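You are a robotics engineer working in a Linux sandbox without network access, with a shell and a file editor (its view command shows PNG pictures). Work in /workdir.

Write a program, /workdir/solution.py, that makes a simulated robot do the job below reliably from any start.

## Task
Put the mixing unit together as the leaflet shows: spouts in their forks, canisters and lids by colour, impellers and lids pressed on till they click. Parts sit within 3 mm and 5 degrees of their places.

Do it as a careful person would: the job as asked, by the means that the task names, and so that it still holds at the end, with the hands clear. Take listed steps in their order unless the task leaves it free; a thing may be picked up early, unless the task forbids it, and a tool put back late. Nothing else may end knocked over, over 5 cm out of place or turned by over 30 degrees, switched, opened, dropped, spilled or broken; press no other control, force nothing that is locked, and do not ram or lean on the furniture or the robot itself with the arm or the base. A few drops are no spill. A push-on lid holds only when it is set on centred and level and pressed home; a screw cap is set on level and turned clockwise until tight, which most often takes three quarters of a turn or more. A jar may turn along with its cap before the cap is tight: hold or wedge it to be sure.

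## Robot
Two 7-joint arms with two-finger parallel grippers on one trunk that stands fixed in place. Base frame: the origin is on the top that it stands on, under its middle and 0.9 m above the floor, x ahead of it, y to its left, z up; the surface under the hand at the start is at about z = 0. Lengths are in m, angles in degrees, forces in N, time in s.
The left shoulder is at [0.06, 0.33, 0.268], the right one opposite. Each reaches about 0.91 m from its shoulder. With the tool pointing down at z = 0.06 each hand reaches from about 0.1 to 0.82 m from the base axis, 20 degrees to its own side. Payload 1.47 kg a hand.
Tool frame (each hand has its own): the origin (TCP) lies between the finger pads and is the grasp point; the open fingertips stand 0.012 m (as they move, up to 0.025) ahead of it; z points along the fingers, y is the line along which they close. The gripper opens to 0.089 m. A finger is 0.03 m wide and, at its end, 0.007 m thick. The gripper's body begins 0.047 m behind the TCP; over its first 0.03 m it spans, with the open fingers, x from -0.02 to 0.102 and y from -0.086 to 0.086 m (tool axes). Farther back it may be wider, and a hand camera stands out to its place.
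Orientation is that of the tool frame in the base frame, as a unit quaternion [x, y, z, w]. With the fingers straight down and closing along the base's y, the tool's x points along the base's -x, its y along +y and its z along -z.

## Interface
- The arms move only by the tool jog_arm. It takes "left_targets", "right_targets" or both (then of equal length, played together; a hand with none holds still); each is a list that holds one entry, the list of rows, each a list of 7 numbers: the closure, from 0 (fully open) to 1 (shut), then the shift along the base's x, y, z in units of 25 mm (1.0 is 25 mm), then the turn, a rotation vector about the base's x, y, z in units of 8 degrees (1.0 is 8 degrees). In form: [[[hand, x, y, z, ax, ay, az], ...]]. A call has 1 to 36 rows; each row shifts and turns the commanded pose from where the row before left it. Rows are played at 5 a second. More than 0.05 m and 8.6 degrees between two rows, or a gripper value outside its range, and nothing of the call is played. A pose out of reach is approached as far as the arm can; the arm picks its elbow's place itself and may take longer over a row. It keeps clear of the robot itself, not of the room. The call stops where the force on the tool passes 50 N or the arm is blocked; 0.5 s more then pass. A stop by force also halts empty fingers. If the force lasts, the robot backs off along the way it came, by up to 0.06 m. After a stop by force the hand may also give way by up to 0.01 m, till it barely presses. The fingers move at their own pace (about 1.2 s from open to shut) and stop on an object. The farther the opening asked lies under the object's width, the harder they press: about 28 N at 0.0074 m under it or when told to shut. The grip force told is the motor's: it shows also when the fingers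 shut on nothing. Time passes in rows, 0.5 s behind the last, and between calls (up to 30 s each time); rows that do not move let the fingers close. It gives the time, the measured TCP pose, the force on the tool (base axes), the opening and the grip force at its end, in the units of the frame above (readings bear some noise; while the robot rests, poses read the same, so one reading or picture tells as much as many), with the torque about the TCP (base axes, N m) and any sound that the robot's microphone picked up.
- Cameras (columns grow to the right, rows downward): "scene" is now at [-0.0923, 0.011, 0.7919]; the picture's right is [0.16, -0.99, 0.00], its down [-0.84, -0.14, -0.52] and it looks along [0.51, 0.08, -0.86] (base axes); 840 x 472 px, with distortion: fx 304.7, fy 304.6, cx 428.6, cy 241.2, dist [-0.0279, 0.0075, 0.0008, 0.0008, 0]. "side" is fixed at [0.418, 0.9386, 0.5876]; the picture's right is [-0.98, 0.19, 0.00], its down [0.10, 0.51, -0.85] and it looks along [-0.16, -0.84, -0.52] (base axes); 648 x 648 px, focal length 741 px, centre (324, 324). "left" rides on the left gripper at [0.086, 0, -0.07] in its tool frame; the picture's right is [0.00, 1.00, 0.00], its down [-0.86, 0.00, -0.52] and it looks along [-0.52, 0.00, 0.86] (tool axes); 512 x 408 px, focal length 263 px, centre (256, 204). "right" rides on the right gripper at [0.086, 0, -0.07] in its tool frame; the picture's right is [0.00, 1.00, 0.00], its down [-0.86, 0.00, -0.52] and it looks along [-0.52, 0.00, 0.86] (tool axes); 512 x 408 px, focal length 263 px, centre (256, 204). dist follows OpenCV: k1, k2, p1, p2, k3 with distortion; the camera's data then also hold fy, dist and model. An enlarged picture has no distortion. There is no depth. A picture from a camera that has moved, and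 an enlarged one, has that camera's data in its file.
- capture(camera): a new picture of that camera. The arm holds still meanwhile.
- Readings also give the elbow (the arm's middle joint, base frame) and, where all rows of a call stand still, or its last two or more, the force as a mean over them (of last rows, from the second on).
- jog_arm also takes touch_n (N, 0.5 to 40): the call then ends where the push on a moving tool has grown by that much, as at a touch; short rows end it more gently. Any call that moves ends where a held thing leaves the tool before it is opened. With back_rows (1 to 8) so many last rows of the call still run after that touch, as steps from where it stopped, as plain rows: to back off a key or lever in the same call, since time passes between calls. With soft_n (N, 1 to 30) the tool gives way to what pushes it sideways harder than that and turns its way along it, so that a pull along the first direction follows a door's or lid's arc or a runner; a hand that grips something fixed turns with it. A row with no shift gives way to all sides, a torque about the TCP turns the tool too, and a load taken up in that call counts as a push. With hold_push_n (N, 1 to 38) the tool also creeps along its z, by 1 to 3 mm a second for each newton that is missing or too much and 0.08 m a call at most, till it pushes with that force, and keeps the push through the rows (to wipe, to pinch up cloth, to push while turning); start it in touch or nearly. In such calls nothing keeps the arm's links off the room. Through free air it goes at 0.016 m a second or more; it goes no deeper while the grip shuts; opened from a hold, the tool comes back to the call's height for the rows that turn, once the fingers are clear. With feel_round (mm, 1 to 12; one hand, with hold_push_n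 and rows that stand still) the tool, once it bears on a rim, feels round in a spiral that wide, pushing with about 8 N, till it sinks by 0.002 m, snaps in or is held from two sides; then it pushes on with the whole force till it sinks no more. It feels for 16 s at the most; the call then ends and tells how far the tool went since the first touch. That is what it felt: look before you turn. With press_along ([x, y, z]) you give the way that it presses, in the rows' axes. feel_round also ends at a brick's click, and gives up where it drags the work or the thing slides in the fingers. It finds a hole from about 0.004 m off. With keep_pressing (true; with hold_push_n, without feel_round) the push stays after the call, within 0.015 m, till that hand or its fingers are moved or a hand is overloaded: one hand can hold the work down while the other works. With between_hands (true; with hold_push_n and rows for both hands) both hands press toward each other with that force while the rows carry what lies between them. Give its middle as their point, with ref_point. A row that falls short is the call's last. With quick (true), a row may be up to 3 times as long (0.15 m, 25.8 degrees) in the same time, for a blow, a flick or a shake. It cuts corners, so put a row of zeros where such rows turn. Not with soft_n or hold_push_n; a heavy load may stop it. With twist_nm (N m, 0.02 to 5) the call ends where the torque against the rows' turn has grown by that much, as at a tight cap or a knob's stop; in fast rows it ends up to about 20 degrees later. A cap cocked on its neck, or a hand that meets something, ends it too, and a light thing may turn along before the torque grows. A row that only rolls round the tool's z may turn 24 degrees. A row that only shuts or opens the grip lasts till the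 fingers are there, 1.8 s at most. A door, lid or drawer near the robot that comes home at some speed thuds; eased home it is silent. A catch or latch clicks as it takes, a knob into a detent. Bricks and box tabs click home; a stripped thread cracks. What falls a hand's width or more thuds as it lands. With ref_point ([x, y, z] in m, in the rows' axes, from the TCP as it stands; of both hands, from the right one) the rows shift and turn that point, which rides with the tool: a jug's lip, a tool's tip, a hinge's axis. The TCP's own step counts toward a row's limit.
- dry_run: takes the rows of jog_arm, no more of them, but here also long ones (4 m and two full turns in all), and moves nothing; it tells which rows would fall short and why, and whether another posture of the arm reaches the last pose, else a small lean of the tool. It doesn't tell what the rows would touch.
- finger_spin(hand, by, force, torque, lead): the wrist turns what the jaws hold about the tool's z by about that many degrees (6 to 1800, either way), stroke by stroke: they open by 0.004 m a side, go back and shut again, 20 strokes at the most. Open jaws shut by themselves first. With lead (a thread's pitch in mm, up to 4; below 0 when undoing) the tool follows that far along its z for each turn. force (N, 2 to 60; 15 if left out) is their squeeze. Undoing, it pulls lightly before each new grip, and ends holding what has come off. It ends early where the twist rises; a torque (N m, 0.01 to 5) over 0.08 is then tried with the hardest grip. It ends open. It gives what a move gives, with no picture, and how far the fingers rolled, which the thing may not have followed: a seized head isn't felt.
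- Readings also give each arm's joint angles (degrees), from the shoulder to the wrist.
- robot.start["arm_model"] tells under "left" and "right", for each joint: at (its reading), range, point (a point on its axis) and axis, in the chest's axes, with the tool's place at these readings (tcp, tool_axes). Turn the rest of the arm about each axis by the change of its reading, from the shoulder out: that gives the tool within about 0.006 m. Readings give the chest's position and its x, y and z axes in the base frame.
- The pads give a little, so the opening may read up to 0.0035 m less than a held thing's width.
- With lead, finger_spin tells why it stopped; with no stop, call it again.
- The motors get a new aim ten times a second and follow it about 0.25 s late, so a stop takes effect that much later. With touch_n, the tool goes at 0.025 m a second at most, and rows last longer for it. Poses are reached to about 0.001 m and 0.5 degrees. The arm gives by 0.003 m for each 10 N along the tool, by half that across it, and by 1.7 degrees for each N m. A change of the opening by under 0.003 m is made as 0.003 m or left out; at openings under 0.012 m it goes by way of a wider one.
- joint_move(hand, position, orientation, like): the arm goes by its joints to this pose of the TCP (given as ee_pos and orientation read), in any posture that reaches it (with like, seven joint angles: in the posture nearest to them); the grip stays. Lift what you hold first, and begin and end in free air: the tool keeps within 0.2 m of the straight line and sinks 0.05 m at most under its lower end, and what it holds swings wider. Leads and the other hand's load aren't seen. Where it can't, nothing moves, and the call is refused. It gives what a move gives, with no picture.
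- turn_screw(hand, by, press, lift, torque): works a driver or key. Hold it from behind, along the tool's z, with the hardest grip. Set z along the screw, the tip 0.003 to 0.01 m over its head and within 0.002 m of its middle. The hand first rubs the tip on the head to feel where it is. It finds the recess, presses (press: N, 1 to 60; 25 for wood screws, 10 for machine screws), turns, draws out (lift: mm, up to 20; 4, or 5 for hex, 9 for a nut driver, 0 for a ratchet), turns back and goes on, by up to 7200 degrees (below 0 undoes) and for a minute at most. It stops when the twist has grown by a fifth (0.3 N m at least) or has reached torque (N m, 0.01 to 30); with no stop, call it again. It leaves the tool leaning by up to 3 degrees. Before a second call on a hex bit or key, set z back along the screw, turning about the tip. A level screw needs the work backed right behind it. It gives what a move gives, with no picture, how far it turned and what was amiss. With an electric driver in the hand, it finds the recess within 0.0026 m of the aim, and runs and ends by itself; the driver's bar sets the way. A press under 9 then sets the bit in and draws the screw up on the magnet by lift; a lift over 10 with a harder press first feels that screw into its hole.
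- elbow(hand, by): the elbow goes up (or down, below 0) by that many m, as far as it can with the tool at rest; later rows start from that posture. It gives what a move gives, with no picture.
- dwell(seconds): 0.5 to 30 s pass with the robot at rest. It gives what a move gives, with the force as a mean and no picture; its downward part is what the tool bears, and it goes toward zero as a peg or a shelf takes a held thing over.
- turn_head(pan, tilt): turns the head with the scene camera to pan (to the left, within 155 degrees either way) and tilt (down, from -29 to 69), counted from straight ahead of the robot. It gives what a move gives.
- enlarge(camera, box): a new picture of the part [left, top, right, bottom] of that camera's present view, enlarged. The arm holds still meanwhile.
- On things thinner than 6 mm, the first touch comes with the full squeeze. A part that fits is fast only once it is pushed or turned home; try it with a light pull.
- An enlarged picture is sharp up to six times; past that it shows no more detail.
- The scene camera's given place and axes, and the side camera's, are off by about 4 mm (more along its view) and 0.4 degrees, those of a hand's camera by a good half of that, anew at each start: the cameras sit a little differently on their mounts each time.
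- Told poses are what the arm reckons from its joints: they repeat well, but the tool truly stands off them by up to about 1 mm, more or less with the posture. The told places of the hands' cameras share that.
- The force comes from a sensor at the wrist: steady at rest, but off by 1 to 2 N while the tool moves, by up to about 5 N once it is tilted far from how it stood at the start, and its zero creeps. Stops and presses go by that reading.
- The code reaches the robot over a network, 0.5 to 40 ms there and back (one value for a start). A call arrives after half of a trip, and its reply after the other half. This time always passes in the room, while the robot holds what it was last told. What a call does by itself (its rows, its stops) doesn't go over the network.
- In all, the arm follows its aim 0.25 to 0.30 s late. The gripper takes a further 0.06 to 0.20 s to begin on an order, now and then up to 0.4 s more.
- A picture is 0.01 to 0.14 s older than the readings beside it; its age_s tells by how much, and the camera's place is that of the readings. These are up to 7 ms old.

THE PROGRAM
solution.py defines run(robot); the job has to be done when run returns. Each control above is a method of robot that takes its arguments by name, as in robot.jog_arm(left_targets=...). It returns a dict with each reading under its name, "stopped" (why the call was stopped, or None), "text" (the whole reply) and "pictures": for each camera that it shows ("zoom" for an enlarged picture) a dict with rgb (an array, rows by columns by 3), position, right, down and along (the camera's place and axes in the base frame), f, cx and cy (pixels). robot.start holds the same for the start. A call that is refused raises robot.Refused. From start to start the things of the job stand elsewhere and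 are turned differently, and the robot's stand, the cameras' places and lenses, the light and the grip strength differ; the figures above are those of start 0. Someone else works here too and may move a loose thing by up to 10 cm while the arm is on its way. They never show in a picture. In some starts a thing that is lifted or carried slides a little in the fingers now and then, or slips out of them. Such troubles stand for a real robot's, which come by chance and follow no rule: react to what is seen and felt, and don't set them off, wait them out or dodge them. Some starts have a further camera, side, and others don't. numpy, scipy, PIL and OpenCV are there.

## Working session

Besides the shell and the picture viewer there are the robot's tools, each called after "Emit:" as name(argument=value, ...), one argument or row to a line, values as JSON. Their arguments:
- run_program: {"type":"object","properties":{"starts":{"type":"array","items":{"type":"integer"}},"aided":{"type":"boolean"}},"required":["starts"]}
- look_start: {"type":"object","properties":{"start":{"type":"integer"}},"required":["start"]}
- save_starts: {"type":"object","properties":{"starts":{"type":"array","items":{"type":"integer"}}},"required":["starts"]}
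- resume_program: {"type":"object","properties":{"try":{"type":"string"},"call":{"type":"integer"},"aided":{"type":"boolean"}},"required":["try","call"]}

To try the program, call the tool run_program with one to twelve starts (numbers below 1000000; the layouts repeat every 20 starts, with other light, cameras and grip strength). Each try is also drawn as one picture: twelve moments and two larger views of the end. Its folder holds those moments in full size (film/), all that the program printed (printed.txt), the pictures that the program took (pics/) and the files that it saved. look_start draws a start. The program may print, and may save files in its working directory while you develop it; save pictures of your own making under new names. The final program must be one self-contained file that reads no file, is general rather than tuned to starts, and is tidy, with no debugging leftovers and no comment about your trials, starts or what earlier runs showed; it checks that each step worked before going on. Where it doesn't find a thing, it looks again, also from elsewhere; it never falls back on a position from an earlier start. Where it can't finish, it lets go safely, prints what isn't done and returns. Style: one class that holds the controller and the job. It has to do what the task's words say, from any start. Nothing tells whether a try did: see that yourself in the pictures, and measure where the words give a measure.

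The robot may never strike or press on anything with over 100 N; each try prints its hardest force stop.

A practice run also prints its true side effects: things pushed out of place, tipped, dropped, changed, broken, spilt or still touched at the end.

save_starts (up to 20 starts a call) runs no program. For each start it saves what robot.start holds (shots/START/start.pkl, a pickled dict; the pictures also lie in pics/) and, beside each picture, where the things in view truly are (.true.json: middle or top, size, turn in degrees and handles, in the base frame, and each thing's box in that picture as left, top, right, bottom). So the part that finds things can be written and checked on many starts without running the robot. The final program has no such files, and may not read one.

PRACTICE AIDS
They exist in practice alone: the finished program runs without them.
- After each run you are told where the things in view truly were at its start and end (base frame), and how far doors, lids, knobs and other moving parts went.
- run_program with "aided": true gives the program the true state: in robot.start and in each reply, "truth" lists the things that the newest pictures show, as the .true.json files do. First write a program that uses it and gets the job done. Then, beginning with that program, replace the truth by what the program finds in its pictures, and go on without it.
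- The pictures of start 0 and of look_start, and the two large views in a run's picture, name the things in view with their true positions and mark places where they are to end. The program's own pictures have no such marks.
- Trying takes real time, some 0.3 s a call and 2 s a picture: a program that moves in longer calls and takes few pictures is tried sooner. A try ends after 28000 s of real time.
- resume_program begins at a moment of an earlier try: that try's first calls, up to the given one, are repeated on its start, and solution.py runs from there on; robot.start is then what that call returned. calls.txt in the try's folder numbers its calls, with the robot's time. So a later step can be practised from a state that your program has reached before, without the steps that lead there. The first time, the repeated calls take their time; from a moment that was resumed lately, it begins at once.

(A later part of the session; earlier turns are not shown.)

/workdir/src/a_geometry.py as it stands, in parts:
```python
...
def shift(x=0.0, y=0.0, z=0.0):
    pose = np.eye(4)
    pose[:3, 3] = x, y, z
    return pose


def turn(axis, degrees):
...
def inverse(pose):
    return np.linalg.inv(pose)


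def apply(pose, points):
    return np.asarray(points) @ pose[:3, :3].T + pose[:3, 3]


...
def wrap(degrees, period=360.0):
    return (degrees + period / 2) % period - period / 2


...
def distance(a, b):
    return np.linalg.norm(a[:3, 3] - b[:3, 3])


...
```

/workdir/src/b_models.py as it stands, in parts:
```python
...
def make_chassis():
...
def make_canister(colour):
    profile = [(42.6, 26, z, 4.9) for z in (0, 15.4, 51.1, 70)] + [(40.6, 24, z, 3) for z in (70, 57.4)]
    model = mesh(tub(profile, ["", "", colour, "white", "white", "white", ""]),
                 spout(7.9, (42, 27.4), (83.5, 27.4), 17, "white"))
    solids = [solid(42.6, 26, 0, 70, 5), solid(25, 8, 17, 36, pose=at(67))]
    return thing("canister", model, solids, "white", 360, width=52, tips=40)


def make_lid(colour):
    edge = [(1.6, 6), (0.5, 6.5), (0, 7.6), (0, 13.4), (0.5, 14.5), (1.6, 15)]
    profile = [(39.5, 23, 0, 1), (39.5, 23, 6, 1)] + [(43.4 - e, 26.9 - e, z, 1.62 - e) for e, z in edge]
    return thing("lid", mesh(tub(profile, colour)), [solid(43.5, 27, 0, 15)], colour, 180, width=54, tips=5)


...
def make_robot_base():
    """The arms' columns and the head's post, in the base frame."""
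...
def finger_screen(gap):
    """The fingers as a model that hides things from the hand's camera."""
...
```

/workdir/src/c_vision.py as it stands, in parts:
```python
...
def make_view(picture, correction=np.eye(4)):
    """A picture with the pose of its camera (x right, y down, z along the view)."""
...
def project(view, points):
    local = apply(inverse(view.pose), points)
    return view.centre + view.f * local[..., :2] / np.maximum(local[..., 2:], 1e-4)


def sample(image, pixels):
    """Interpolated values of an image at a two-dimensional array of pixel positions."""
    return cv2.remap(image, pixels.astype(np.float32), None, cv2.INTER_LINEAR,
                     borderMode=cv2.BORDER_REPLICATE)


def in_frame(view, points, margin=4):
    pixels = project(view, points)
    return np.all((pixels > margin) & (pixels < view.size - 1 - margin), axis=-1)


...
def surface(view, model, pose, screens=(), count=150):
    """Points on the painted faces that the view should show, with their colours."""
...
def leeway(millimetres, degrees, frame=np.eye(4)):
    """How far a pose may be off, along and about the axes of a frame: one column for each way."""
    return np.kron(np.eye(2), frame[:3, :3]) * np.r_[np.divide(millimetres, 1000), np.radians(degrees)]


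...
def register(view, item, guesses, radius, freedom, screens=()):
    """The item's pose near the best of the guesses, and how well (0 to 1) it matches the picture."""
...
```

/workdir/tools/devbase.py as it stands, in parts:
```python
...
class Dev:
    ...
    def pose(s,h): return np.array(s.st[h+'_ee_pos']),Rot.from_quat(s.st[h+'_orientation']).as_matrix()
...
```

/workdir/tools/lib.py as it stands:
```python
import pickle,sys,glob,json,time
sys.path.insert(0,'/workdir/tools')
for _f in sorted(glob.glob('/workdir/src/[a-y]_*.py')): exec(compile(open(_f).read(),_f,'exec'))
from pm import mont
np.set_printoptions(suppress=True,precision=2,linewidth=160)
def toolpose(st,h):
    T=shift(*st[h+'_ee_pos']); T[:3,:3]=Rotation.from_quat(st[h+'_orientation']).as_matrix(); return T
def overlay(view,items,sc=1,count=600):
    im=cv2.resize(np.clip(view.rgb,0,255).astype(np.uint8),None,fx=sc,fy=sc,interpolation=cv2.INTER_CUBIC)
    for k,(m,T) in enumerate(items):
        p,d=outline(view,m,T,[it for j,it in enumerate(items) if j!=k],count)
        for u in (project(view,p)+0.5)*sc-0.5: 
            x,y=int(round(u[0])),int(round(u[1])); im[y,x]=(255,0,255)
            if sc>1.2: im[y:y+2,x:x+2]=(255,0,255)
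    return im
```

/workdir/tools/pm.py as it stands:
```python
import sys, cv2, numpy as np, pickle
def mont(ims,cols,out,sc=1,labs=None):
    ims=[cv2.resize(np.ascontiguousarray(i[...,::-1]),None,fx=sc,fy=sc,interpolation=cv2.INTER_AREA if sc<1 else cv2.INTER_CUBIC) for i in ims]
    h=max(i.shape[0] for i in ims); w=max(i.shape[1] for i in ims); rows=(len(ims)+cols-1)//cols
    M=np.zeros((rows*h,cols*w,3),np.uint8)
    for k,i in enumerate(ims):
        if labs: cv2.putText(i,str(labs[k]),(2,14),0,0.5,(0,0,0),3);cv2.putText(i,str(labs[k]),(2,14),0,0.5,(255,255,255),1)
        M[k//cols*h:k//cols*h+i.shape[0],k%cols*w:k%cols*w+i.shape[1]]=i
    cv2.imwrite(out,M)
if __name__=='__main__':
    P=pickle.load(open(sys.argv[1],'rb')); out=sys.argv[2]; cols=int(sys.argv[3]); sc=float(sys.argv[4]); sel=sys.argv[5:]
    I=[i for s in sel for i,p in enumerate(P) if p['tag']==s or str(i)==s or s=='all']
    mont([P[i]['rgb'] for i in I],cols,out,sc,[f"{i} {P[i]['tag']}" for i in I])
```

View /workdir/tmp/m.png

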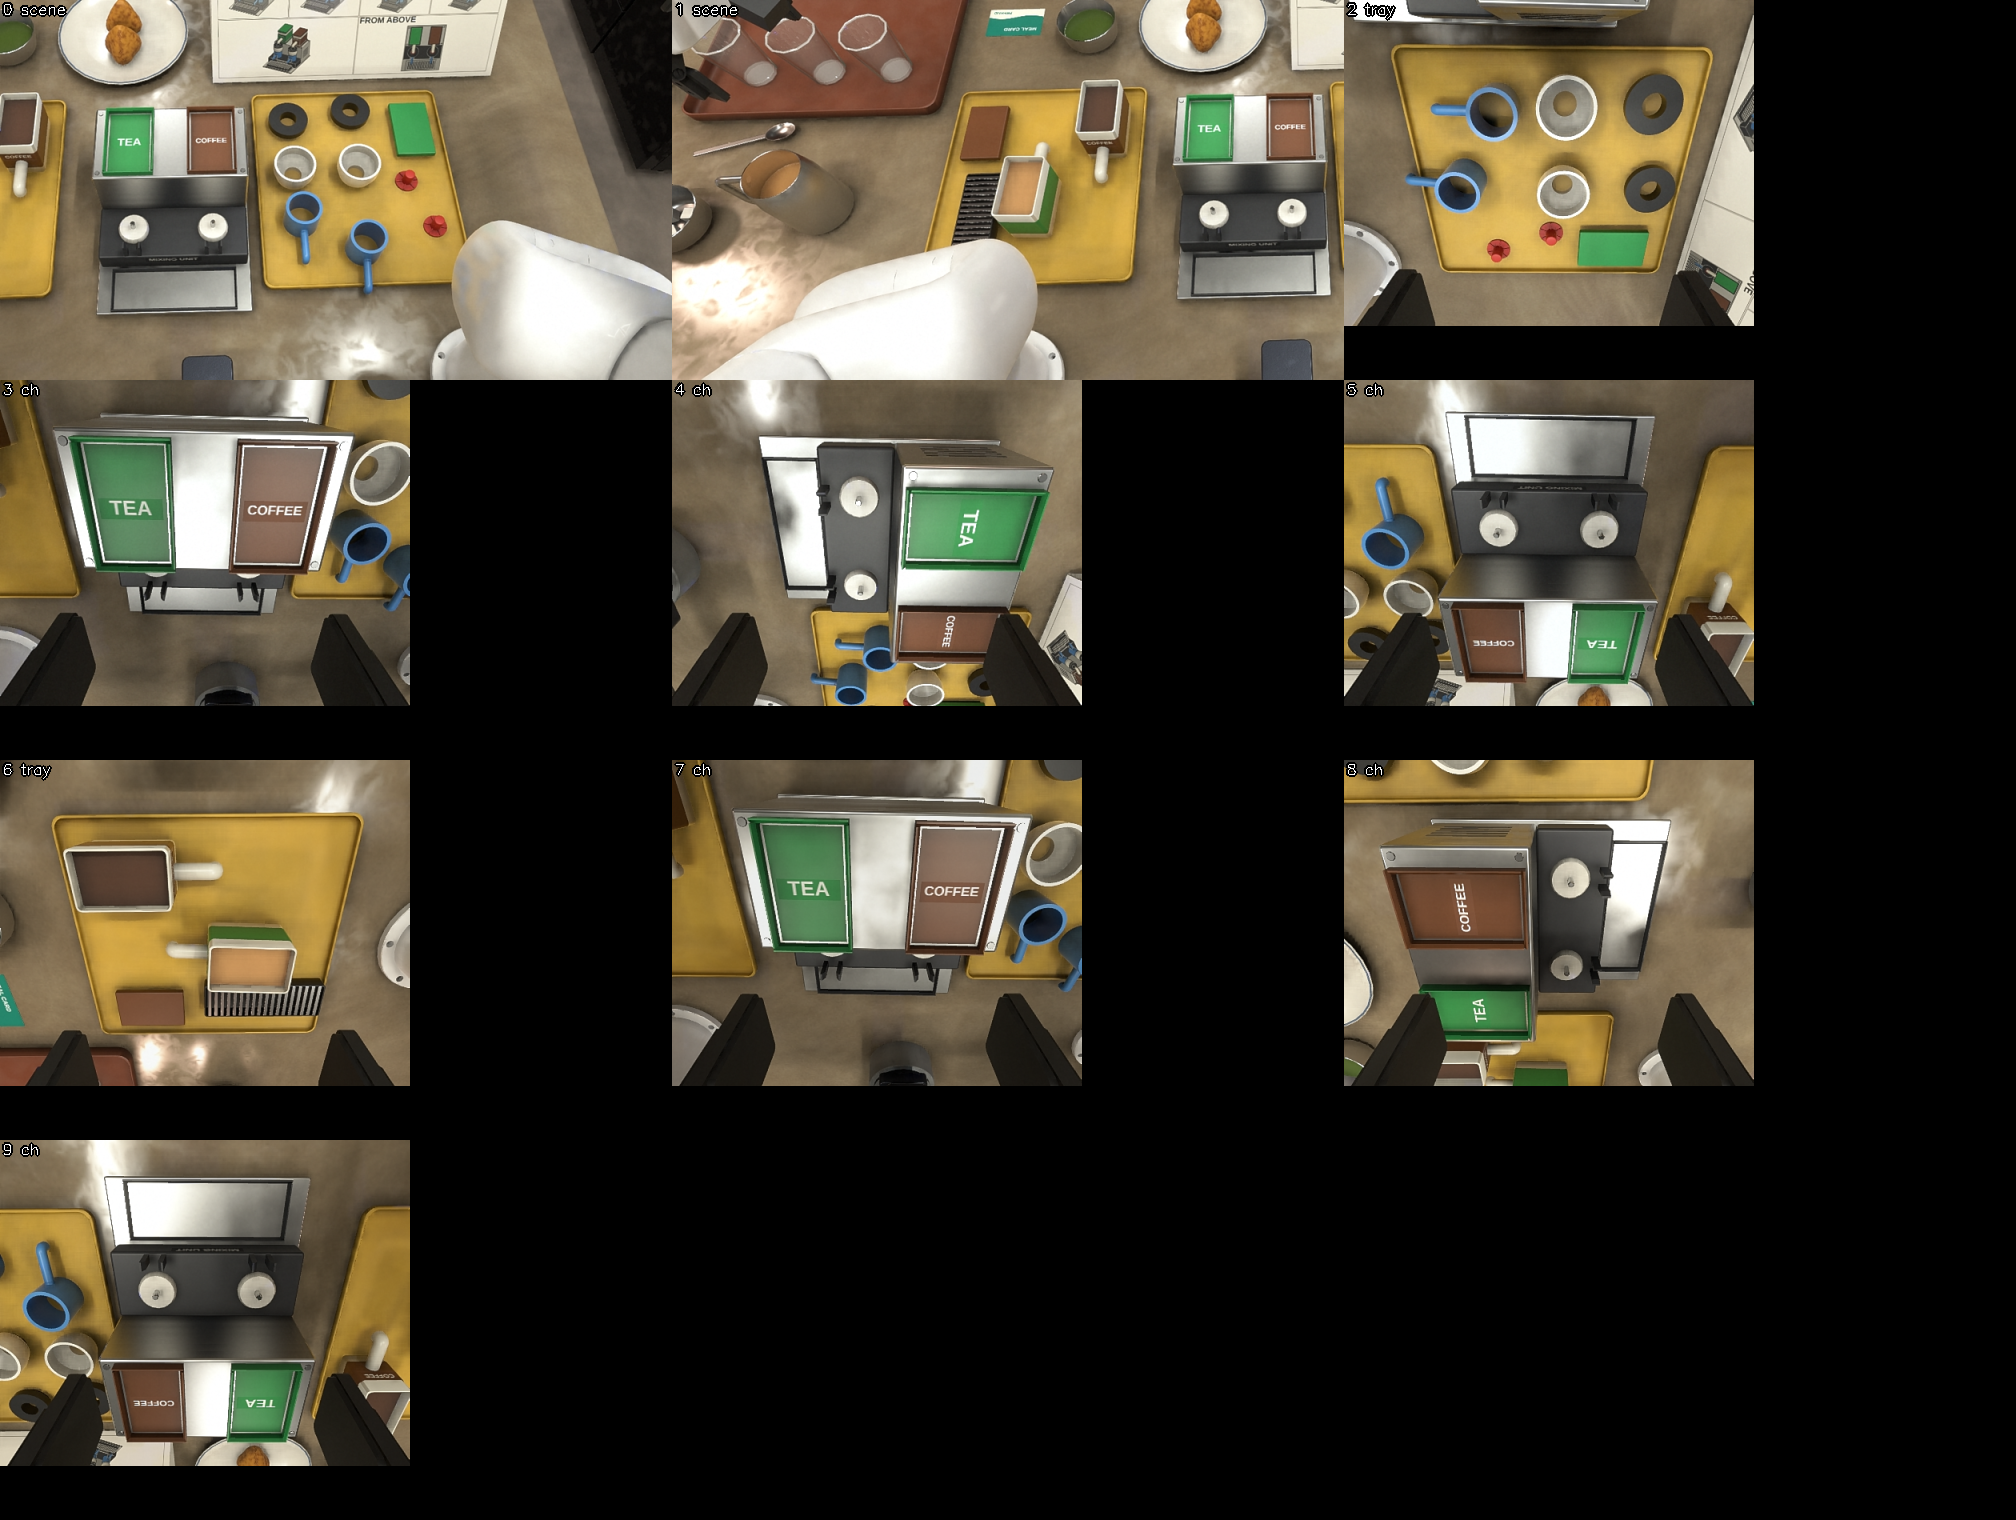

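```bash
cd /workdir && cat >> tools/lib.py <<'E'
KIND={'mixer chassis':lambda:make_chassis(),'mixer drip pan':make_pan,'blue whipper chamber':make_chamber,'white mixer funnel':make_funnel,'black steam cover':make_cover,
 'green tea canister':lambda:make_canister('green'),'brown coffee canister':lambda:make_canister('brown'),'red impeller':make_impeller,'green canister lid':lambda:make_lid('green'),'brown canister lid':lambda:make_lid('brown')}
_M={}
import copy
def true_items(truth):
    out=[]
    for t in truth:
        if t['name'] not in KIND: continue
        if t['name'] not in _M: _M[t['name']]=KIND[t['name']]()
        it=copy.copy(_M[t['name']]); it.name=t['name']
        back={'chamber':0.0205,'canister':0.0245}.get(it.kind,0)
        it.pose=shift(t['centre'][0],t['centre'][1],t['foot_top_z'][0])@turn('z',t['yaw']-90)@shift(-back)
        out.append(it)
    return out
def load(run):
    P=pickle.load(open(f'/workdir/runs/{run}/pics.pkl','rb'))
    return P
def alltruth(P,upto=None):
    T={}
    for p in P[:upto]:
        for t in p.get('truth',[]): T[t['name'],tuple(t['centre'])]=t
    return list(T.values())
def hview(p,corr=np.eye(4)):
    v=make_view(p,corr)
    if p['cam'] in HANDS: v.screens=[(finger_screen(p['st'][p['cam']+'_finger_gap']),toolpose(p['st'],p['cam']))]
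    return v
E
cat > tools/col.py <<'E'
from lib import *
S={}
for s in (20,22,23,26,29,31,33,39):
    P=load(f'006_start{s}')
    items=true_items(alltruth(P,2))
    print(s,len(items),len(true_items(alltruth(P))))
    for k,p in enumerate(P):
        if s==23 and k>5: continue
        v=hview(p); v.screens.append((make_robot_base().model,np.eye(4)))
        for it in items:
            if not in_frame(v,apply(it.pose,it.middle),20): continue
            scr=[(o.model,o.pose) for o in items if o is not it]
            fr=leeway([10,10,0.01],[0.01,0.01,1 if it.repeat else 0.01])
            t=time.time()
            pose,(e,c)=register(v,it,[it.pose],0.02 if p['cam']=='scene' else 0.008,fr,scr)
            pts,cols=surface(v,it.model,pose,scr,300)
            if e<0.5 or len(pts)<20: continue
            rgb=sample(v.rgb,project(v,pts)[None])[0]
            for c in set(cols): S.setdefault((it.kind,c),[]).append((s,k,p['cam'],e,time.time()-t,distance(pose,it.pose),rgb[cols==c]))
pickle.dump(S,open('/workdir/tmp/col.pkl','wb'))
for k,L in sorted(S.items()):
    print(k,len(L),'edge',np.percentile([l[3] for l in L],[5,50,95]),'t',np.mean([l[4] for l in L]).round(3),'d',np.percentile([l[5]*1000 for l in L],[50,90,100]))
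E
cd tools && time python col.py
```

```text
20 14 14
22 14 14
23 14 14
26 14 14
29 14 14
31 14 14
33 14 14
39 14 14
('canister', np.str_('brown')) 39 edge [0.61 0.81 0.93] t 0.077 d [ 3.49  8.92 15.7 ]
('canister', np.str_('green')) 15 edge [0.65 0.81 0.89] t 0.086 d [ 5.33 15.18 19.08]
('canister', np.str_('white')) 56 edge [0.59 0.8  0.9 ] t 0.079 d [ 4.23 10.44 19.08]
('chamber', np.str_('blue')) 68 edge [0.7  0.94 0.98] t 0.065 d [ 3.39  8.21 14.51]
('chassis', np.str_('black')) 55 edge [0.53 0.62 0.79] t 0.092 d [ 2.49  8.16 11.3 ]
('chassis', np.str_('brown')) 55 edge [0.53 0.62 0.79] t 0.092 d [ 2.49  8.16 11.3 ]
('chassis', np.str_('green')) 55 edge [0.53 0.62 0.79] t 0.092 d [ 2.49  8.16 11.3 ]
('chassis', np.str_('white')) 53 edge [0.54 0.62 0.79] t 0.092 d [ 2.49  8.22 11.3 ]
('cover', np.str_('black')) 60 edge [0.74 0.93 0.97] t 0.052 d [ 3.57  8.74 18.03]
('funnel', np.str_('white')) 71 edge [0.73 0.93 0.98] t 0.059 d [ 3.37  8.44 16.57]
('impeller', np.str_('red')) 31 edge [0.81 0.85 0.93] t 0.048 d [ 3.85  8.82 15.59]
('lid', np.str_('brown')) 15 edge [0.71 0.91 1.  ] t 0.066 d [ 6.76 16.33 19.82]
('lid', np.str_('green')) 16 edge [0.58 0.86 0.99] t 0.061 d [ 3.93  8.68 16.24]
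('pan', np.str_('black')) 18 edge [0.63 0.82 0.87] t 0.077 d [ 3.86 10.89 31.91]
real	0m28.756s
user	0m56.567s
sys	0m0.160s
```

```bash
cd /workdir/tools && cat > col2.py <<'E'
from lib import *
S=pickle.load(open('/workdir/tmp/col.pkl','rb'))
def feat(rgb):
    hsv=cv2.cvtColor(rgb[None].astype(np.float32),cv2.COLOR_RGB2HSV)[0]
    sat=(rgb.max(1)-rgb.min(1))/(rgb.max(1)+20)
    return np.c_[wrap(hsv[:,0]-120)+120,sat*100,hsv[:,2]]
for k,L in sorted(S.items()):
    F=[feat(l[6]) for l in L]
    A=np.concatenate(F); M=np.array([np.median(f,0) for f in F if len(f)>10])
    print(k[0],k[1]); 
    for j,n in enumerate('HSV'): print('   ',n,np.percentile(A[:,j],[3,10,50,90,97]).round(),' medians',np.percentile(M[:,j],[0,10,50,90,100]).round() if len(M) else '')
E
python col2.py; cd ..; python - <<'E'
import sys; sys.path.insert(0,'tools')
from lib import *
ims=[]
for s in (20,23,26,29,31,33,39):
    P=load(f'006_start{s}'); ims+=[P[0]['rgb'],P[1]['rgb']]
mont(ims,4,'tmp/m.png',0.6)
E
```

```text
canister brown
    H [24. 25. 29. 34. 37.]  medians [24. 27. 29. 35. 37.]
    S [22. 34. 51. 60. 62.]  medians [42. 44. 53. 58. 60.]
    V [ 40.  49.  70. 106. 124.]  medians [ 39.  55.  71. 108. 129.]
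canister green
    H [ 35.  71.  90. 108. 117.]  medians [ 54.  83.  89.  95. 111.]
    S [11. 27. 45. 49. 51.]  medians [21. 40. 45. 48. 51.]
    V [ 46.  57.  76. 107. 208.]  medians [ 59.  62.  72.  98. 100.]
canister white
    H [ 24.  30.  39.  69. 139.]  medians [ 29.  32.  39.  65. 139.]
    S [ 3.  5. 12. 22. 30.]  medians [ 4.  5. 12. 18. 21.]
    V [101. 122. 175. 223. 239.]  medians [106. 134. 170. 198. 221.]
chamber blue
    H [ 44. 197. 210. 217. 224.]  medians [194. 208. 210. 212. 213.]
    S [ 6. 14. 36. 48. 52.]  medians [23. 30. 35. 44. 47.]
    V [ 37.  49. 113. 200. 218.]  medians [ 45.  60. 113. 165. 185.]
chassis black
    H [-41.  -7.  44. 213. 273.]  medians [-22.   9.  45. 203. 258.]
    S [ 1.  1.  5. 10. 14.]  medians [ 1.  2.  5.  9. 13.]
    V [ 28.  38.  63.  94. 111.]  medians [46. 53. 65. 80. 96.]
chassis brown
    H [18. 19. 22. 25. 28.]  medians [18. 19. 22. 24. 27.]
    S [11. 22. 40. 47. 49.]  medians [24. 30. 40. 46. 48.]
    V [ 45.  74. 114. 147. 175.]  medians [ 70. 101. 117. 141. 153.]
chassis green
    H [104. 119. 130. 139. 142.]  medians [116. 122. 131. 138. 141.]
    S [ 9. 22. 41. 51. 53.]  medians [29. 34. 42. 50. 52.]
    V [ 48.  72. 134. 175. 212.]  medians [105. 122. 138. 164. 182.]
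chassis white
    H [  3.  20.  36. 120. 187.]  medians [ 18.  26.  38. 127. 185.]
    S [ 2.  3.  7. 13. 16.]  medians [ 2.  3.  7. 12. 15.]
    V [ 91. 143. 200. 240. 248.]  medians [149. 164. 204. 233. 242.]
cover black
    H [-15.  16.  38. 202. 260.]  medians [  9.  27.  38. 196. 254.]
    S [ 1.  2.  9. 45. 54.]  medians [ 1.  2.  8. 15. 24.]
    V [23. 38. 61. 77. 89.]  medians [37. 45. 59. 70. 78.]
funnel white
    H [ 29.  32.  38.  63. 145.]  medians [ 30.  33.  36.  63. 157.]
    S [ 3.  5. 12. 25. 35.]  medians [ 4.  6. 12. 18. 21.]
    V [ 91. 107. 152. 222. 245.]  medians [ 98. 114. 154. 178. 184.]
impeller red
    H [ 2.  2.  5. 14. 21.]  medians [3. 3. 5. 6. 8.]
    S [52. 55. 61. 71. 76.]  medians [52. 56. 60. 64. 65.]
    V [100. 118. 164. 210. 225.]  medians [115. 144. 168. 177. 195.]
lid brown
    H [19. 20. 22. 25. 32.]  medians [19. 20. 22. 23. 24.]
    S [38. 40. 48. 54. 58.]  medians [38. 41. 46. 53. 54.]
    V [ 83. 103. 122. 140. 150.]  medians [102. 108. 122. 137. 148.]
lid green
    H [ 83. 121. 132. 138. 141.]  medians [129. 130. 133. 138. 141.]
    S [41. 45. 50. 53. 55.]  medians [47. 49. 50. 53. 55.]
    V [111. 137. 158. 167. 172.]  medians [135. 145. 159. 165. 172.]
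pan black
    H [  4.  16.  33. 166. 200.]  medians [ 18.  22.  31. 103. 168.]
    S [ 1.  2.  9. 38. 51.]  medians [ 1.  4.  7. 16. 17.]
    V [ 24.  33.  77. 175. 222.]  medians [ 36.  39.  73. 110. 190.]
```

View /workdir/tmp/m.png

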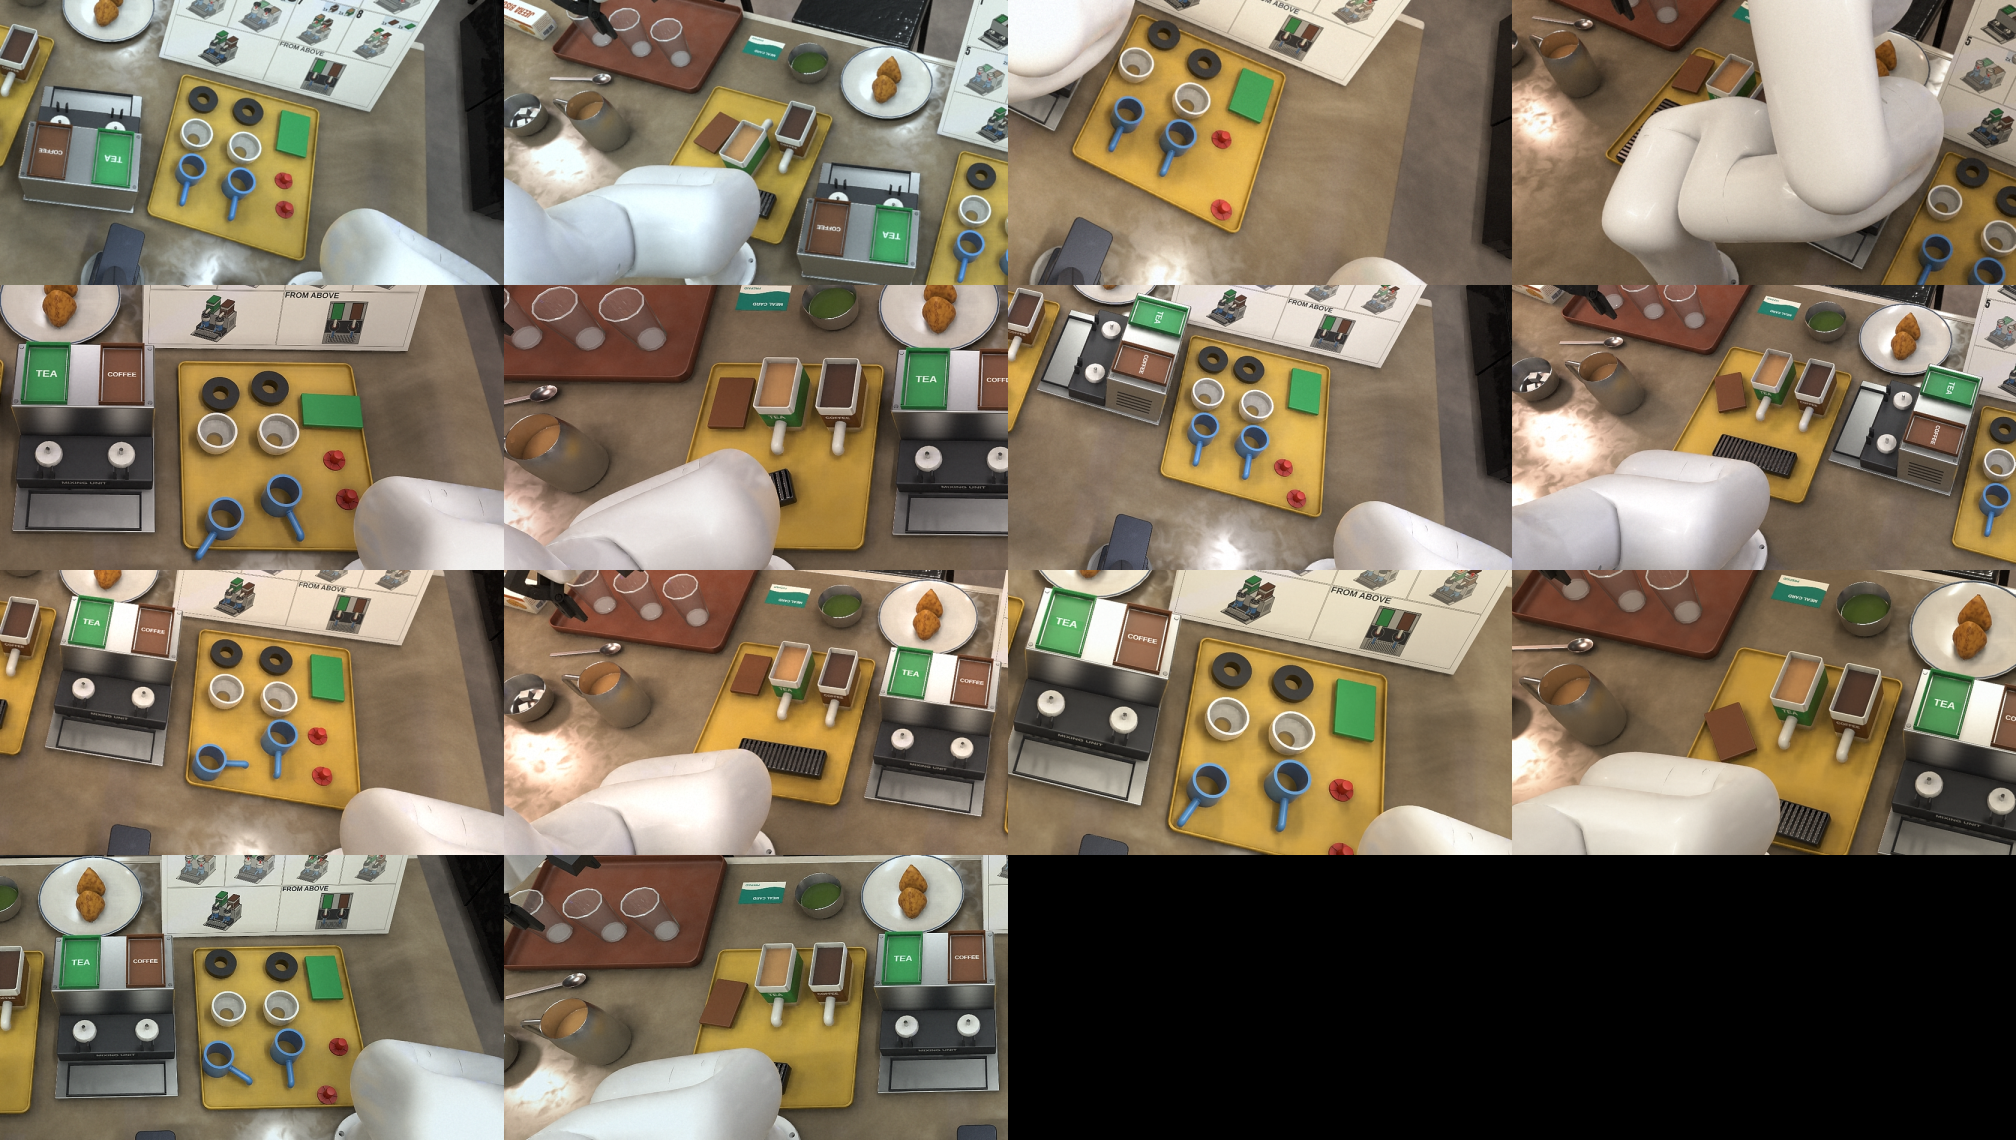

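```bash
cd /workdir && python - <<'E'
import pickle,numpy as np
s=pickle.load(open('shots/0/start.pkl','rb'))
print(s.keys())
for h in ('left','right'):
    print(s['arm_model'][h])
for i in range(20):
    s=pickle.load(open(f'shots/{i}/start.pkl','rb'))
    print(i,s['left_ee_pos'],s['left_joint angles'],s['left_elbow'],'|',s['right_ee_pos'],s['right_joint angles'],s['right_elbow'])
E
cat runs/003_start5/printed.txt | cut -c1-200 | head -40
```

```text
dict_keys(['stopped', 'text', 'time', 'left_ee_pos', 'left_orientation', 'left_wrist_force', 'left_wrist_torque', 'left_finger_gap', 'left_finger_force', 'left_joint angles', 'left_elbow', 'right_ee_pos', 'right_orientation', 'right_wrist_force', 'right_wrist_torque', 'right_finger_gap', 'right_finger_force', 'right_joint angles', 'right_elbow', 'chest position', 'chest axes', 'head pan, tilt', 'pictures', 'arm_model'])
{'at': [82.54, -24.78, -49.48, 120.01, -19.07, 77.47, -139.94], 'range': [[-175.0, 175.0], [-116.0, 118.0], [-175.0, 175.0], [-3.0, 181.0], [-175.0, 175.0], [-95.0, 178.0], [-175.0, 175.0]], 'point': [[0.06, 0.33, 0.0], [0.06, 0.33, 0.0], [0.0441, 0.4518, 0.2661], [0.0877, 0.4262, 0.2804], [0.3718, 0.2199, 0.2771], [0.3718, 0.2199, 0.2771], [0.4298, 0.171, 0.18]], 'axis': [[0.0, 0.0, -1.0], [0.9915, 0.1298, 0.0], [0.0544, -0.4155, -0.9079], [0.5547, 0.7687, -0.3186], [-0.7462, 0.6289, 0.2183], [0.6445, 0.7646, 0.0004], [0.0008, -0.0012, 1.0]], 'slides': [False, False, False, False, False, False, False], 'tcp': [0.4297, 0.1712, 0.0302], 'tool_axes': [[-1.0, 0.0012, 0.0008], [0.0012, 1.0, 0.0012], [-0.0008, 0.0012, -1.0]]}
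{'at': [63.34, -24.74, -23.63, 112.27, -9.7, 90.61, -138.45], 'range': [[-175.0, 175.0], [-116.0, 118.0], [-175.0, 175.0], [-3.0, 181.0], [-175.0, 175.0], [-95.0, 178.0], [-175.0, 175.0]], 'point': [[0.06, -0.33, 0.0], [0.06, -0.33, 0.0], [0.005, -0.4396, 0.2661], [0.0434, -0.41, 0.2863], [0.3077, -0.193, 0.3663], [0.3077, -0.193, 0.3663], [0.3646, -0.1427, 0.2693]], 'axis': [[0.0, 0.0, 1.0], [-0.8937, 0.4487, 0.0], [-0.1878, -0.374, 0.9082], [-0.6554, 0.7364, 0.1677], [0.7482, 0.6634, 0.0105], [-0.6635, 0.7482, -0.0007], [0.0003, -0.0007, -1.0]], 'slides': [False, False, False, False, False, False, False], 'tcp': [0.3646, -0.1428, 0.1195], 'tool_axes': [[-1.0, -0.0003, -0.0003], [-0.0003, 1.0, -0.0007], [0.0003, -0.0007, -1.0]]}
0 [0.4296, 0.1712, 0.2981] [82.5, -24.8, -49.5, 120.0, -19.1, 77.5, -139.9] [0.0879, 0.4261, 0.5479] | [0.3647, -0.1429, 0.3872] [63.3, -24.7, -23.6, 112.3, -9.7, 90.6, -138.5] [0.043, -0.41, 0.5539]
1 [0.3837, 0.078, 0.3807] [34.9, -12.3, 2.6, 104.9, 0.5, 87.4, -142.6] [0.0489, 0.335, 0.565] | [0.3269, -0.2158, 0.3787] [62.7, -40.5, -24.5, 122.8, -15.6, 94.9, -137.8] [0.009, -0.477, 0.5218]
2 [0.4556, 0.0787, 0.3834] [28.7, -0.9, 3.7, 92.4, 0.1, 88.5, -147.6] [0.1, 0.3041, 0.5621] | [0.409, -0.2158, 0.32] [78.6, -34.8, -45.5, 122.1, -24.0, 84.4, -138.8] [0.0701, -0.4721, 0.53]
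3 [0.4026, 0.3696, 0.3823] [74.0, -49.5, -46.3, 112.5, -34.5, 103.7, -149.4] [0.0411, 0.532, 0.4858] | [0.4629, -0.0003, 0.3222] [28.0, 8.4, 12.4, 91.5, -1.8, 80.3, -139.4] [0.1369, -0.2758, 0.55]
4 [0.3425, 0.1892, 0.3755] [60.7, -34.2, -23.0, 120.4, -12.8, 91.6, -139.0] [0.017, 0.449, 0.538] | [0.3645, -0.1439, 0.3324] [60.7, -26.2, -23.0, 122.7, -9.9, 81.8, -138.7] [0.036, -0.415, 0.5519]
5 [0.4387, 0.1478, 0.293] [63.0, -13.8, -33.5, 118.2, -7.9, 73.5, -147.5] [0.073, 0.368, 0.563] | [0.4193, -0.196, 0.3095] [81.3, -31.1, -47.9, 121.4, -22.8, 81.2, -138.5] [0.0808, -0.4551, 0.537]
6 [0.3713, 0.1243, 0.3871] [39.9, -19.3, -5.1, 110.1, -1.6, 89.0, -144.9] [0.0268, 0.364, 0.5621] | [0.3515, -0.1724, 0.3831] [64.1, -31.0, -24.8, 116.9, -12.7, 91.8, -137.9] [0.0321, -0.4389, 0.5439]
7 [0.3708, 0.1271, 0.3825] [40.0, -19.8, -5.4, 111.3, -1.9, 88.4, -145.0] [0.025, 0.366, 0.5609] | [0.3487, -0.1782, 0.3855] [63.8, -32.1, -24.7, 117.1, -12.8, 92.5, -138.0] [0.0291, -0.4429, 0.5419]
8 [0.4137, 0.2071, 0.2915] [67.5, -27.5, -39.7, 126.0, -17.6, 76.5, -144.6] [0.053, 0.435, 0.547] | [0.3876, -0.0575, 0.3387] [36.1, -10.3, 3.3, 109.7, 0.5, 80.5, -140.6] [0.0579, -0.3281, 0.5659]
9 [0.3508, 0.1735, 0.3419] [61.7, -32.3, -24.4, 124.7, -12.7, 85.4, -138.2] [0.0242, 0.443, 0.5411] | [0.3629, -0.1475, 0.3545] [58.3, -26.1, -20.8, 119.3, -9.1, 85.3, -139.8] [0.0319, -0.4121, 0.5532]
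10 [0.3958, 0.2914, 0.2964] [78.0, -50.9, -48.8, 129.0, -35.6, 90.0, -137.8] [0.0558, 0.539, 0.4801] | [0.378, -0.1013, 0.3534] [47.5, -17.0, -9.9, 113.4, -2.9, 83.3, -141.7] [0.0419, -0.3631, 0.5629]
11 [0.3727, 0.1188, 0.2967] [38.8, -19.7, -4.1, 125.3, -1.4, 74.4, -144.6] [0.0241, 0.364, 0.562] | [0.3986, -0.2347, 0.2992] [76.2, -39.3, -45.2, 127.7, -26.9, 83.1, -138.2] [0.059, -0.4911, 0.518]
12 [0.3535, 0.1691, 0.392] [63.6, -29.8, -24.2, 114.7, -11.8, 92.7, -138.3] [0.033, 0.4331, 0.546] | [0.3755, -0.1113, 0.3359] [56.2, -19.4, -17.8, 117.7, -5.9, 81.0, -139.6] [0.0458, -0.3811, 0.561]
13 [0.4432, 0.1332, 0.2855] [52.0, -10.0, -23.0, 117.3, -4.1, 72.0, -149.4] [0.0741, 0.3451, 0.565] | [0.3499, -0.1758, 0.3325] [61.4, -33.1, -24.6, 126.7, -13.2, 84.1, -138.2] [0.0219, -0.446, 0.54]
14 [0.3731, 0.1183, 0.3042] [51.2, -20.3, -14.5, 124.0, -5.2, 75.9, -141.2] [0.036, 0.3799, 0.56] | [0.4137, -0.2079, 0.3191] [79.6, -33.2, -46.2, 121.3, -23.5, 83.6, -138.7] [0.074, -0.4649, 0.5328]
15 [0.3737, 0.1183, 0.3698] [50.7, -19.3, -13.4, 112.5, -4.4, 86.4, -141.6] [0.0379, 0.3749, 0.5609] | [0.3193, -0.2274, 0.3673] [61.3, -43.5, -24.1, 126.3, -16.4, 94.4, -138.0] [-0.0009, -0.487, 0.514]
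16 [0.3868, 0.2537, 0.3127] [74.9, -43.8, -43.3, 127.7, -28.3, 87.4, -138.0] [0.0491, 0.5081, 0.5061] | [0.3879, -0.0583, 0.3213] [35.2, -10.5, 4.0, 112.9, 0.7, 77.6, -140.9] [0.0559, -0.3281, 0.5662]
17 [0.3644, 0.1429, 0.3627] [60.7, -25.4, -22.1, 117.2, -9.5, 86.5, -138.9] [0.0368, 0.411, 0.5541] | [0.3694, -0.1303, 0.3461] [60.2, -23.3, -21.7, 118.5, -8.4, 83.4, -138.9] [0.042, -0.4009, 0.556]
18 [0.4174, 0.1992, 0.3197] [84.9, -33.9, -49.2, 119.9, -25.2, 84.2, -136.4] [0.087, 0.4679, 0.5298] | [0.3755, -0.1143, 0.3511] [55.2, -19.5, -17.0, 115.4, -5.7, 83.5, -140.2] [0.0441, -0.38, 0.561]
19 [0.3749, 0.1138, 0.3616] [40.8, -18.4, -5.2, 113.5, -1.6, 84.7, -143.8] [0.031, 0.3621, 0.563] | [0.4315, -0.264, 0.2967] [88.8, -47.0, -55.9, 122.6, -37.2, 88.8, -135.4] [0.099, -0.525, 0.4901]
go right [ 0.3  -0.35  0.33] err [ 0.1 -0.7 -0.7] 0.26 None [59.8, -64.8, -32.7, 135.7, -30.2, 102.9, -143.0] 2.0
go left [0.224 0.137 0.221] err [-0.8 -0.2 -0.1] 0.35 None [68.6, -47.4, -15.6, 155.0, -12.0, 71.4, -148.4] 4.2
3.9050068855285645
go left [0.217 0.11  0.221] err [ 0.1 -0.6  0.5] 0.38 None [63.3, -41.0, -7.4, 152.4, -5.3, 68.7, -120.2] 5.6
go left [0.197 0.16  0.196] err [-0.1  1.  -0.3] 0.36 None [60.6, -55.2, -8.7, 163.5, -7.3, 71.2, -122.1] 6.8
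go left [0.111 0.16  0.197] err [0.4 0.3 0.4] 0.34 None [69.1, -67.1, 3.6, 167.5, 3.1, 79.6, -110.2] 8.0
go left [0.323 0.16  0.209] err [ 0.6 -0.5 -0.2] 0.43 None [58.1, -32.4, -22.9, 147.4, -13.0, 63.6, -135.8] 10.2
11.533653020858765
go left [0.232 0.072 0.221] err [-0.4 -0.2  0.5] 0.63 None [56.3, -31.3, 0.1, 146.6, 0.0, 65.1, -78.3] 12.0
go left [0.208 0.133 0.196] err [-0.8  0.6 -0.9] 0.56 None [56.1, -46.8, -2.7, 160.3, -2.3, 66.0, -80.0] 13.2
go left [0.131 0.111 0.197] err [0.2 0.7 0.1] 0.31 None [63.5, -50.9, 7.3, 161.5, 6.2, 69.6, -68.9] 14.3
go left [0.325 0.155 0.209] err [ 1.1 -0.4  0.1] 0.34 None [49.9, -29.8, -15.0, 146.9, -8.4, 62.5, -94.4] 16.5
21.93507981300354
go left [0.27  0.057 0.221] err [-1.1 -0.2  0.6] 0.4 None [48.0, -24.4, 4.3, 141.7, 1.9, 62.4, -38.8] 18.3
go left [0.235 0.122 0.196] err [-0.4  0.1 -0.8] 0.23 None [47.4, -39.2, 2.2, 156.2, 1.7, 63.1, -41.8] 19.5
go left [0.18  0.091 0.197] err [ 0.3 -0.2  0.3] 0.23 None [52.5, -40.9, 9.8, 156.3, 7.0, 64.5, -33.1] 20.7
go left [0.33  0.153 0.209] err [1.6 0.1 0.4] 0.44 None [40.7, -28.1, -6.9, 146.3, -3.8, 61.5, -53.2] 22.4
30.380303621292114
go left [0.308 0.072 0.221] err [-1.4 -0.4 -0.7] 0.16 None [37.1, -21.5, 8.5, 139.3, 3.4, 62.2, -1.7] 24.2
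33.271445751190186
go left [0.323 0.11  0.221] err [-0.  -0.3 -0.2] 0.38 None [29.1, -24.9, 9.7, 141.8, 4.8, 62.6, 35.6] 26.0
35.30447721481323
go left [0.308 0.148 0.221] err [-0.3  0.6 -0.4] 0.26 None [19.4, -33.6, 14.9, 147.5, 8.9, 65.3, 73.3] 27.8
37.402743101119995
dict_keys(['stopped', 'text', 'taken', 'pictures']) taken
go left [0.308 0.072 0.221] err [-0.2 -0.3 -0.4] 0.54 None [37.9, -21.3, 7.8, 139.0, 2.8, 62.3, -1.4] 30.9
go left [0.232 0.072 0.221] err [ 0.3 -0.2  0. ] 0.36 None [59.1, -31.6, -2.7, 147.0, -1.2, 64.5, -77.6] 33.9
go left [0.217 0.11  0.221] err [-1.   0.1 -0.2] 0.4 None [67.5, -42.2, -10.9, 153.0, -7.9, 68.6, -117.6] 35.7
go left [0.287 0.37  0.201] err [ 0.   0.1 -0.3] 0.26 None [41.9, -68.2, -40.4, 158.1, -37.0, 85.2, -151.9] 38.3
go left [0.302 0.332 0.201] err [ 0.4 -0.5 -0.5] 0.54 None [37.3, -55.1, -31.7, 157.7, -26.5, 75.0, -109.8] 40.1
go left [0.34  0.317 0.201] err [-0.5  0.4  0.3] 0.5 None [30.0, -41.4, -24.1, 153.7, -17.7, 66.1, -71.1] 41.9
go left [0.378 0.332 0.201] err [ 1.  -0.5  0.1] 0.21 None [22.3, -30.3, -20.7, 147.7, -11.6, 61.6, -35.4] 43.6
go left [0.393 0.37  0.201] err [-0.5  0.2 -0.7] 0.2 None [11.0, -25.9, -16.7, 145.4, -8.2, 59.7, 0.2] 45.4
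go left [0.248 0.36  0.181] err [-0.6  0.8 -0.7] 0.26 None [4.7, -64.3, -12.7, 168.8, -11.8, 75.0, 2.1] 47.2
go left [0.233 0.322 0.181] err [-0.3 -0.3  1. ] 0.29 None [20.6, -71.2, -15.1, 170.2, -14.7, 80.5, -27.0] 49.0
go left [0.35 0.4  0.3 ] err [ 1.   0.1 -0.3] 0.24 None [38.9, -47.2, -36.1, 135.0, -25.8, 86.7, -75.8] 51.0
go right [ 0.167 -0.08   0.191] err [-1.3  0.5 -0.1] 0.11 None [76.9, -39.4, -8.9, 156.6, -6.5, 62.7, -107.0] 54.1
go right [ 0.24  -0.075  0.191] err [ 1.2 -0.5 -0.2] 0.26 None [73.0, -30.4, -17.2, 150.2, -9.9, 59.6, -116.9] 55.4
go right [ 0.222 -0.247  0.159] err [-0.8  0.4  0.3] 0.16 None [53.0, -70.1, -25.0, 172.1, -23.9, 77.4, -130.5] 57.4
go right [ 0.327 -0.075  0.176] err [ 1.4 -0.4  0.1] 0.26 None [74.4, -17.7, -29.7, 141.6, -10.6, 54.7, -127.8] 59.4
```

```bash
cd /workdir/tools && cat > col3.py <<'E'
from lib import *
def feat(rgb):
    hsv=cv2.cvtColor(rgb[None].astype(np.float32),cv2.COLOR_RGB2HSV)[0]
    sat=(rgb.max(1)-rgb.min(1))/(rgb.max(1)+20)
    return np.c_[wrap(hsv[:,0]-120)+120,sat*100,hsv[:,2]]
S={}
for s in (20,22,26,29,31,33,39):
    P=load(f'006_start{s}')
    items=true_items(alltruth(P,2))
    for k in (1,6):
        v=hview(P[k])
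        for it in items:
            if it.kind!='canister': continue
            scr=[(o.model,o.pose) for o in items if o is not it]
            pose,(e,c)=register(v,it,[it.pose],0.02,leeway([10,10,0.01],[0.01,0.01,1]),scr)
            rgb=sample(v.rgb,project(v,apply(pose,[[0,0,0.0574]]))[None])[0]
            S.setdefault(it.name,[]).append(feat(rgb)[0].round())
for k,v in S.items(): print(k,np.array(v).T)
# clutter distances
for i in range(20):
    T={}
    for f in glob.glob(f'/workdir/shots/{i}/pics/*.true.json'):
        for t in json.load(open(f))['things']: T[(t['name'],tuple(t['centre']))]=t
    its=true_items(T.values())
    out=[]
    for t in T.values():
        if t['name'] in KIND or t['foot_top_z'][1]<0.04 or t['foot_top_z'][0]<-0.01: continue
        Pz=shift(*t['centre'])@turn('z',t['yaw'])
        d,it=min(((np.linalg.norm(np.maximum(np.abs(apply(inverse(Pz),it.pose[:3,3])[:2])-np.array(t['size'][:2])/2,0)),it) for it in its if it.kind!='chassis'),key=lambda a:a[0])
        if d<0.12: out.append(f"{t['name'][-8:]} h{t['foot_top_z'][1]:.2f} {it.kind} {d*1000:.0f}")
    print(i,'; '.join(out))
print([t for t in T.values() if 'leaf' in t['name']])
E
python col3.py
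```

```text
green tea canister [[ 34.  32.  31.  31.  29.  28.  28.  30.  28.  30.  30.  32.  33.  32.]
 [ 41.  43.  48.  50.  48.  48.  47.  46.  52.  49.  52.  48.  45.  46.]
 [191. 208. 212. 201. 178. 182. 196. 193. 216. 226. 181. 200. 172. 211.]]
brown coffee canister [[ 19.  20.  21.  22.  19.  17.  17.  19.  20.  19.  21.  23.  21.  22.]
 [ 24.  29.  34.  36.  35.  34.  33.  33.  39.  35.  38.  35.  30.  33.]
 [ 83.  91. 104.  90.  79.  80.  92.  84. 104.  98.  82.  90.  82.  97.]]
0 
1  leaflet h0.27 cover 78
2  leaflet h0.27 cover 65
3  leaflet h0.27 cover 56
4  leaflet h0.27 cover 79
5  leaflet h0.27 cover 79
6  leaflet h0.27 cover 79
7  leaflet h0.27 cover 67
8 
9  leaflet h0.27 cover 78
10  leaflet h0.27 cover 60
11  leaflet h0.27 cover 78
12  leaflet h0.27 cover 79
13 
14  leaflet h0.27 cover 69
15  leaflet h0.27 cover 78
16  leaflet h0.27 cover 79
17  leaflet h0.27 cover 78
18  leaflet h0.27 cover 63
19  leaflet h0.27 cover 66
[{'name': 'mixing unit leaflet', 'centre': [0.555, -0.23, 0.133], 'size': [0.42, 0.193, 0.265], 'yaw': -90.0, 'tilt': 0, 'foot_top_z': [0.0, 0.265], 'box': [0, 157, 193, 361]}]
```

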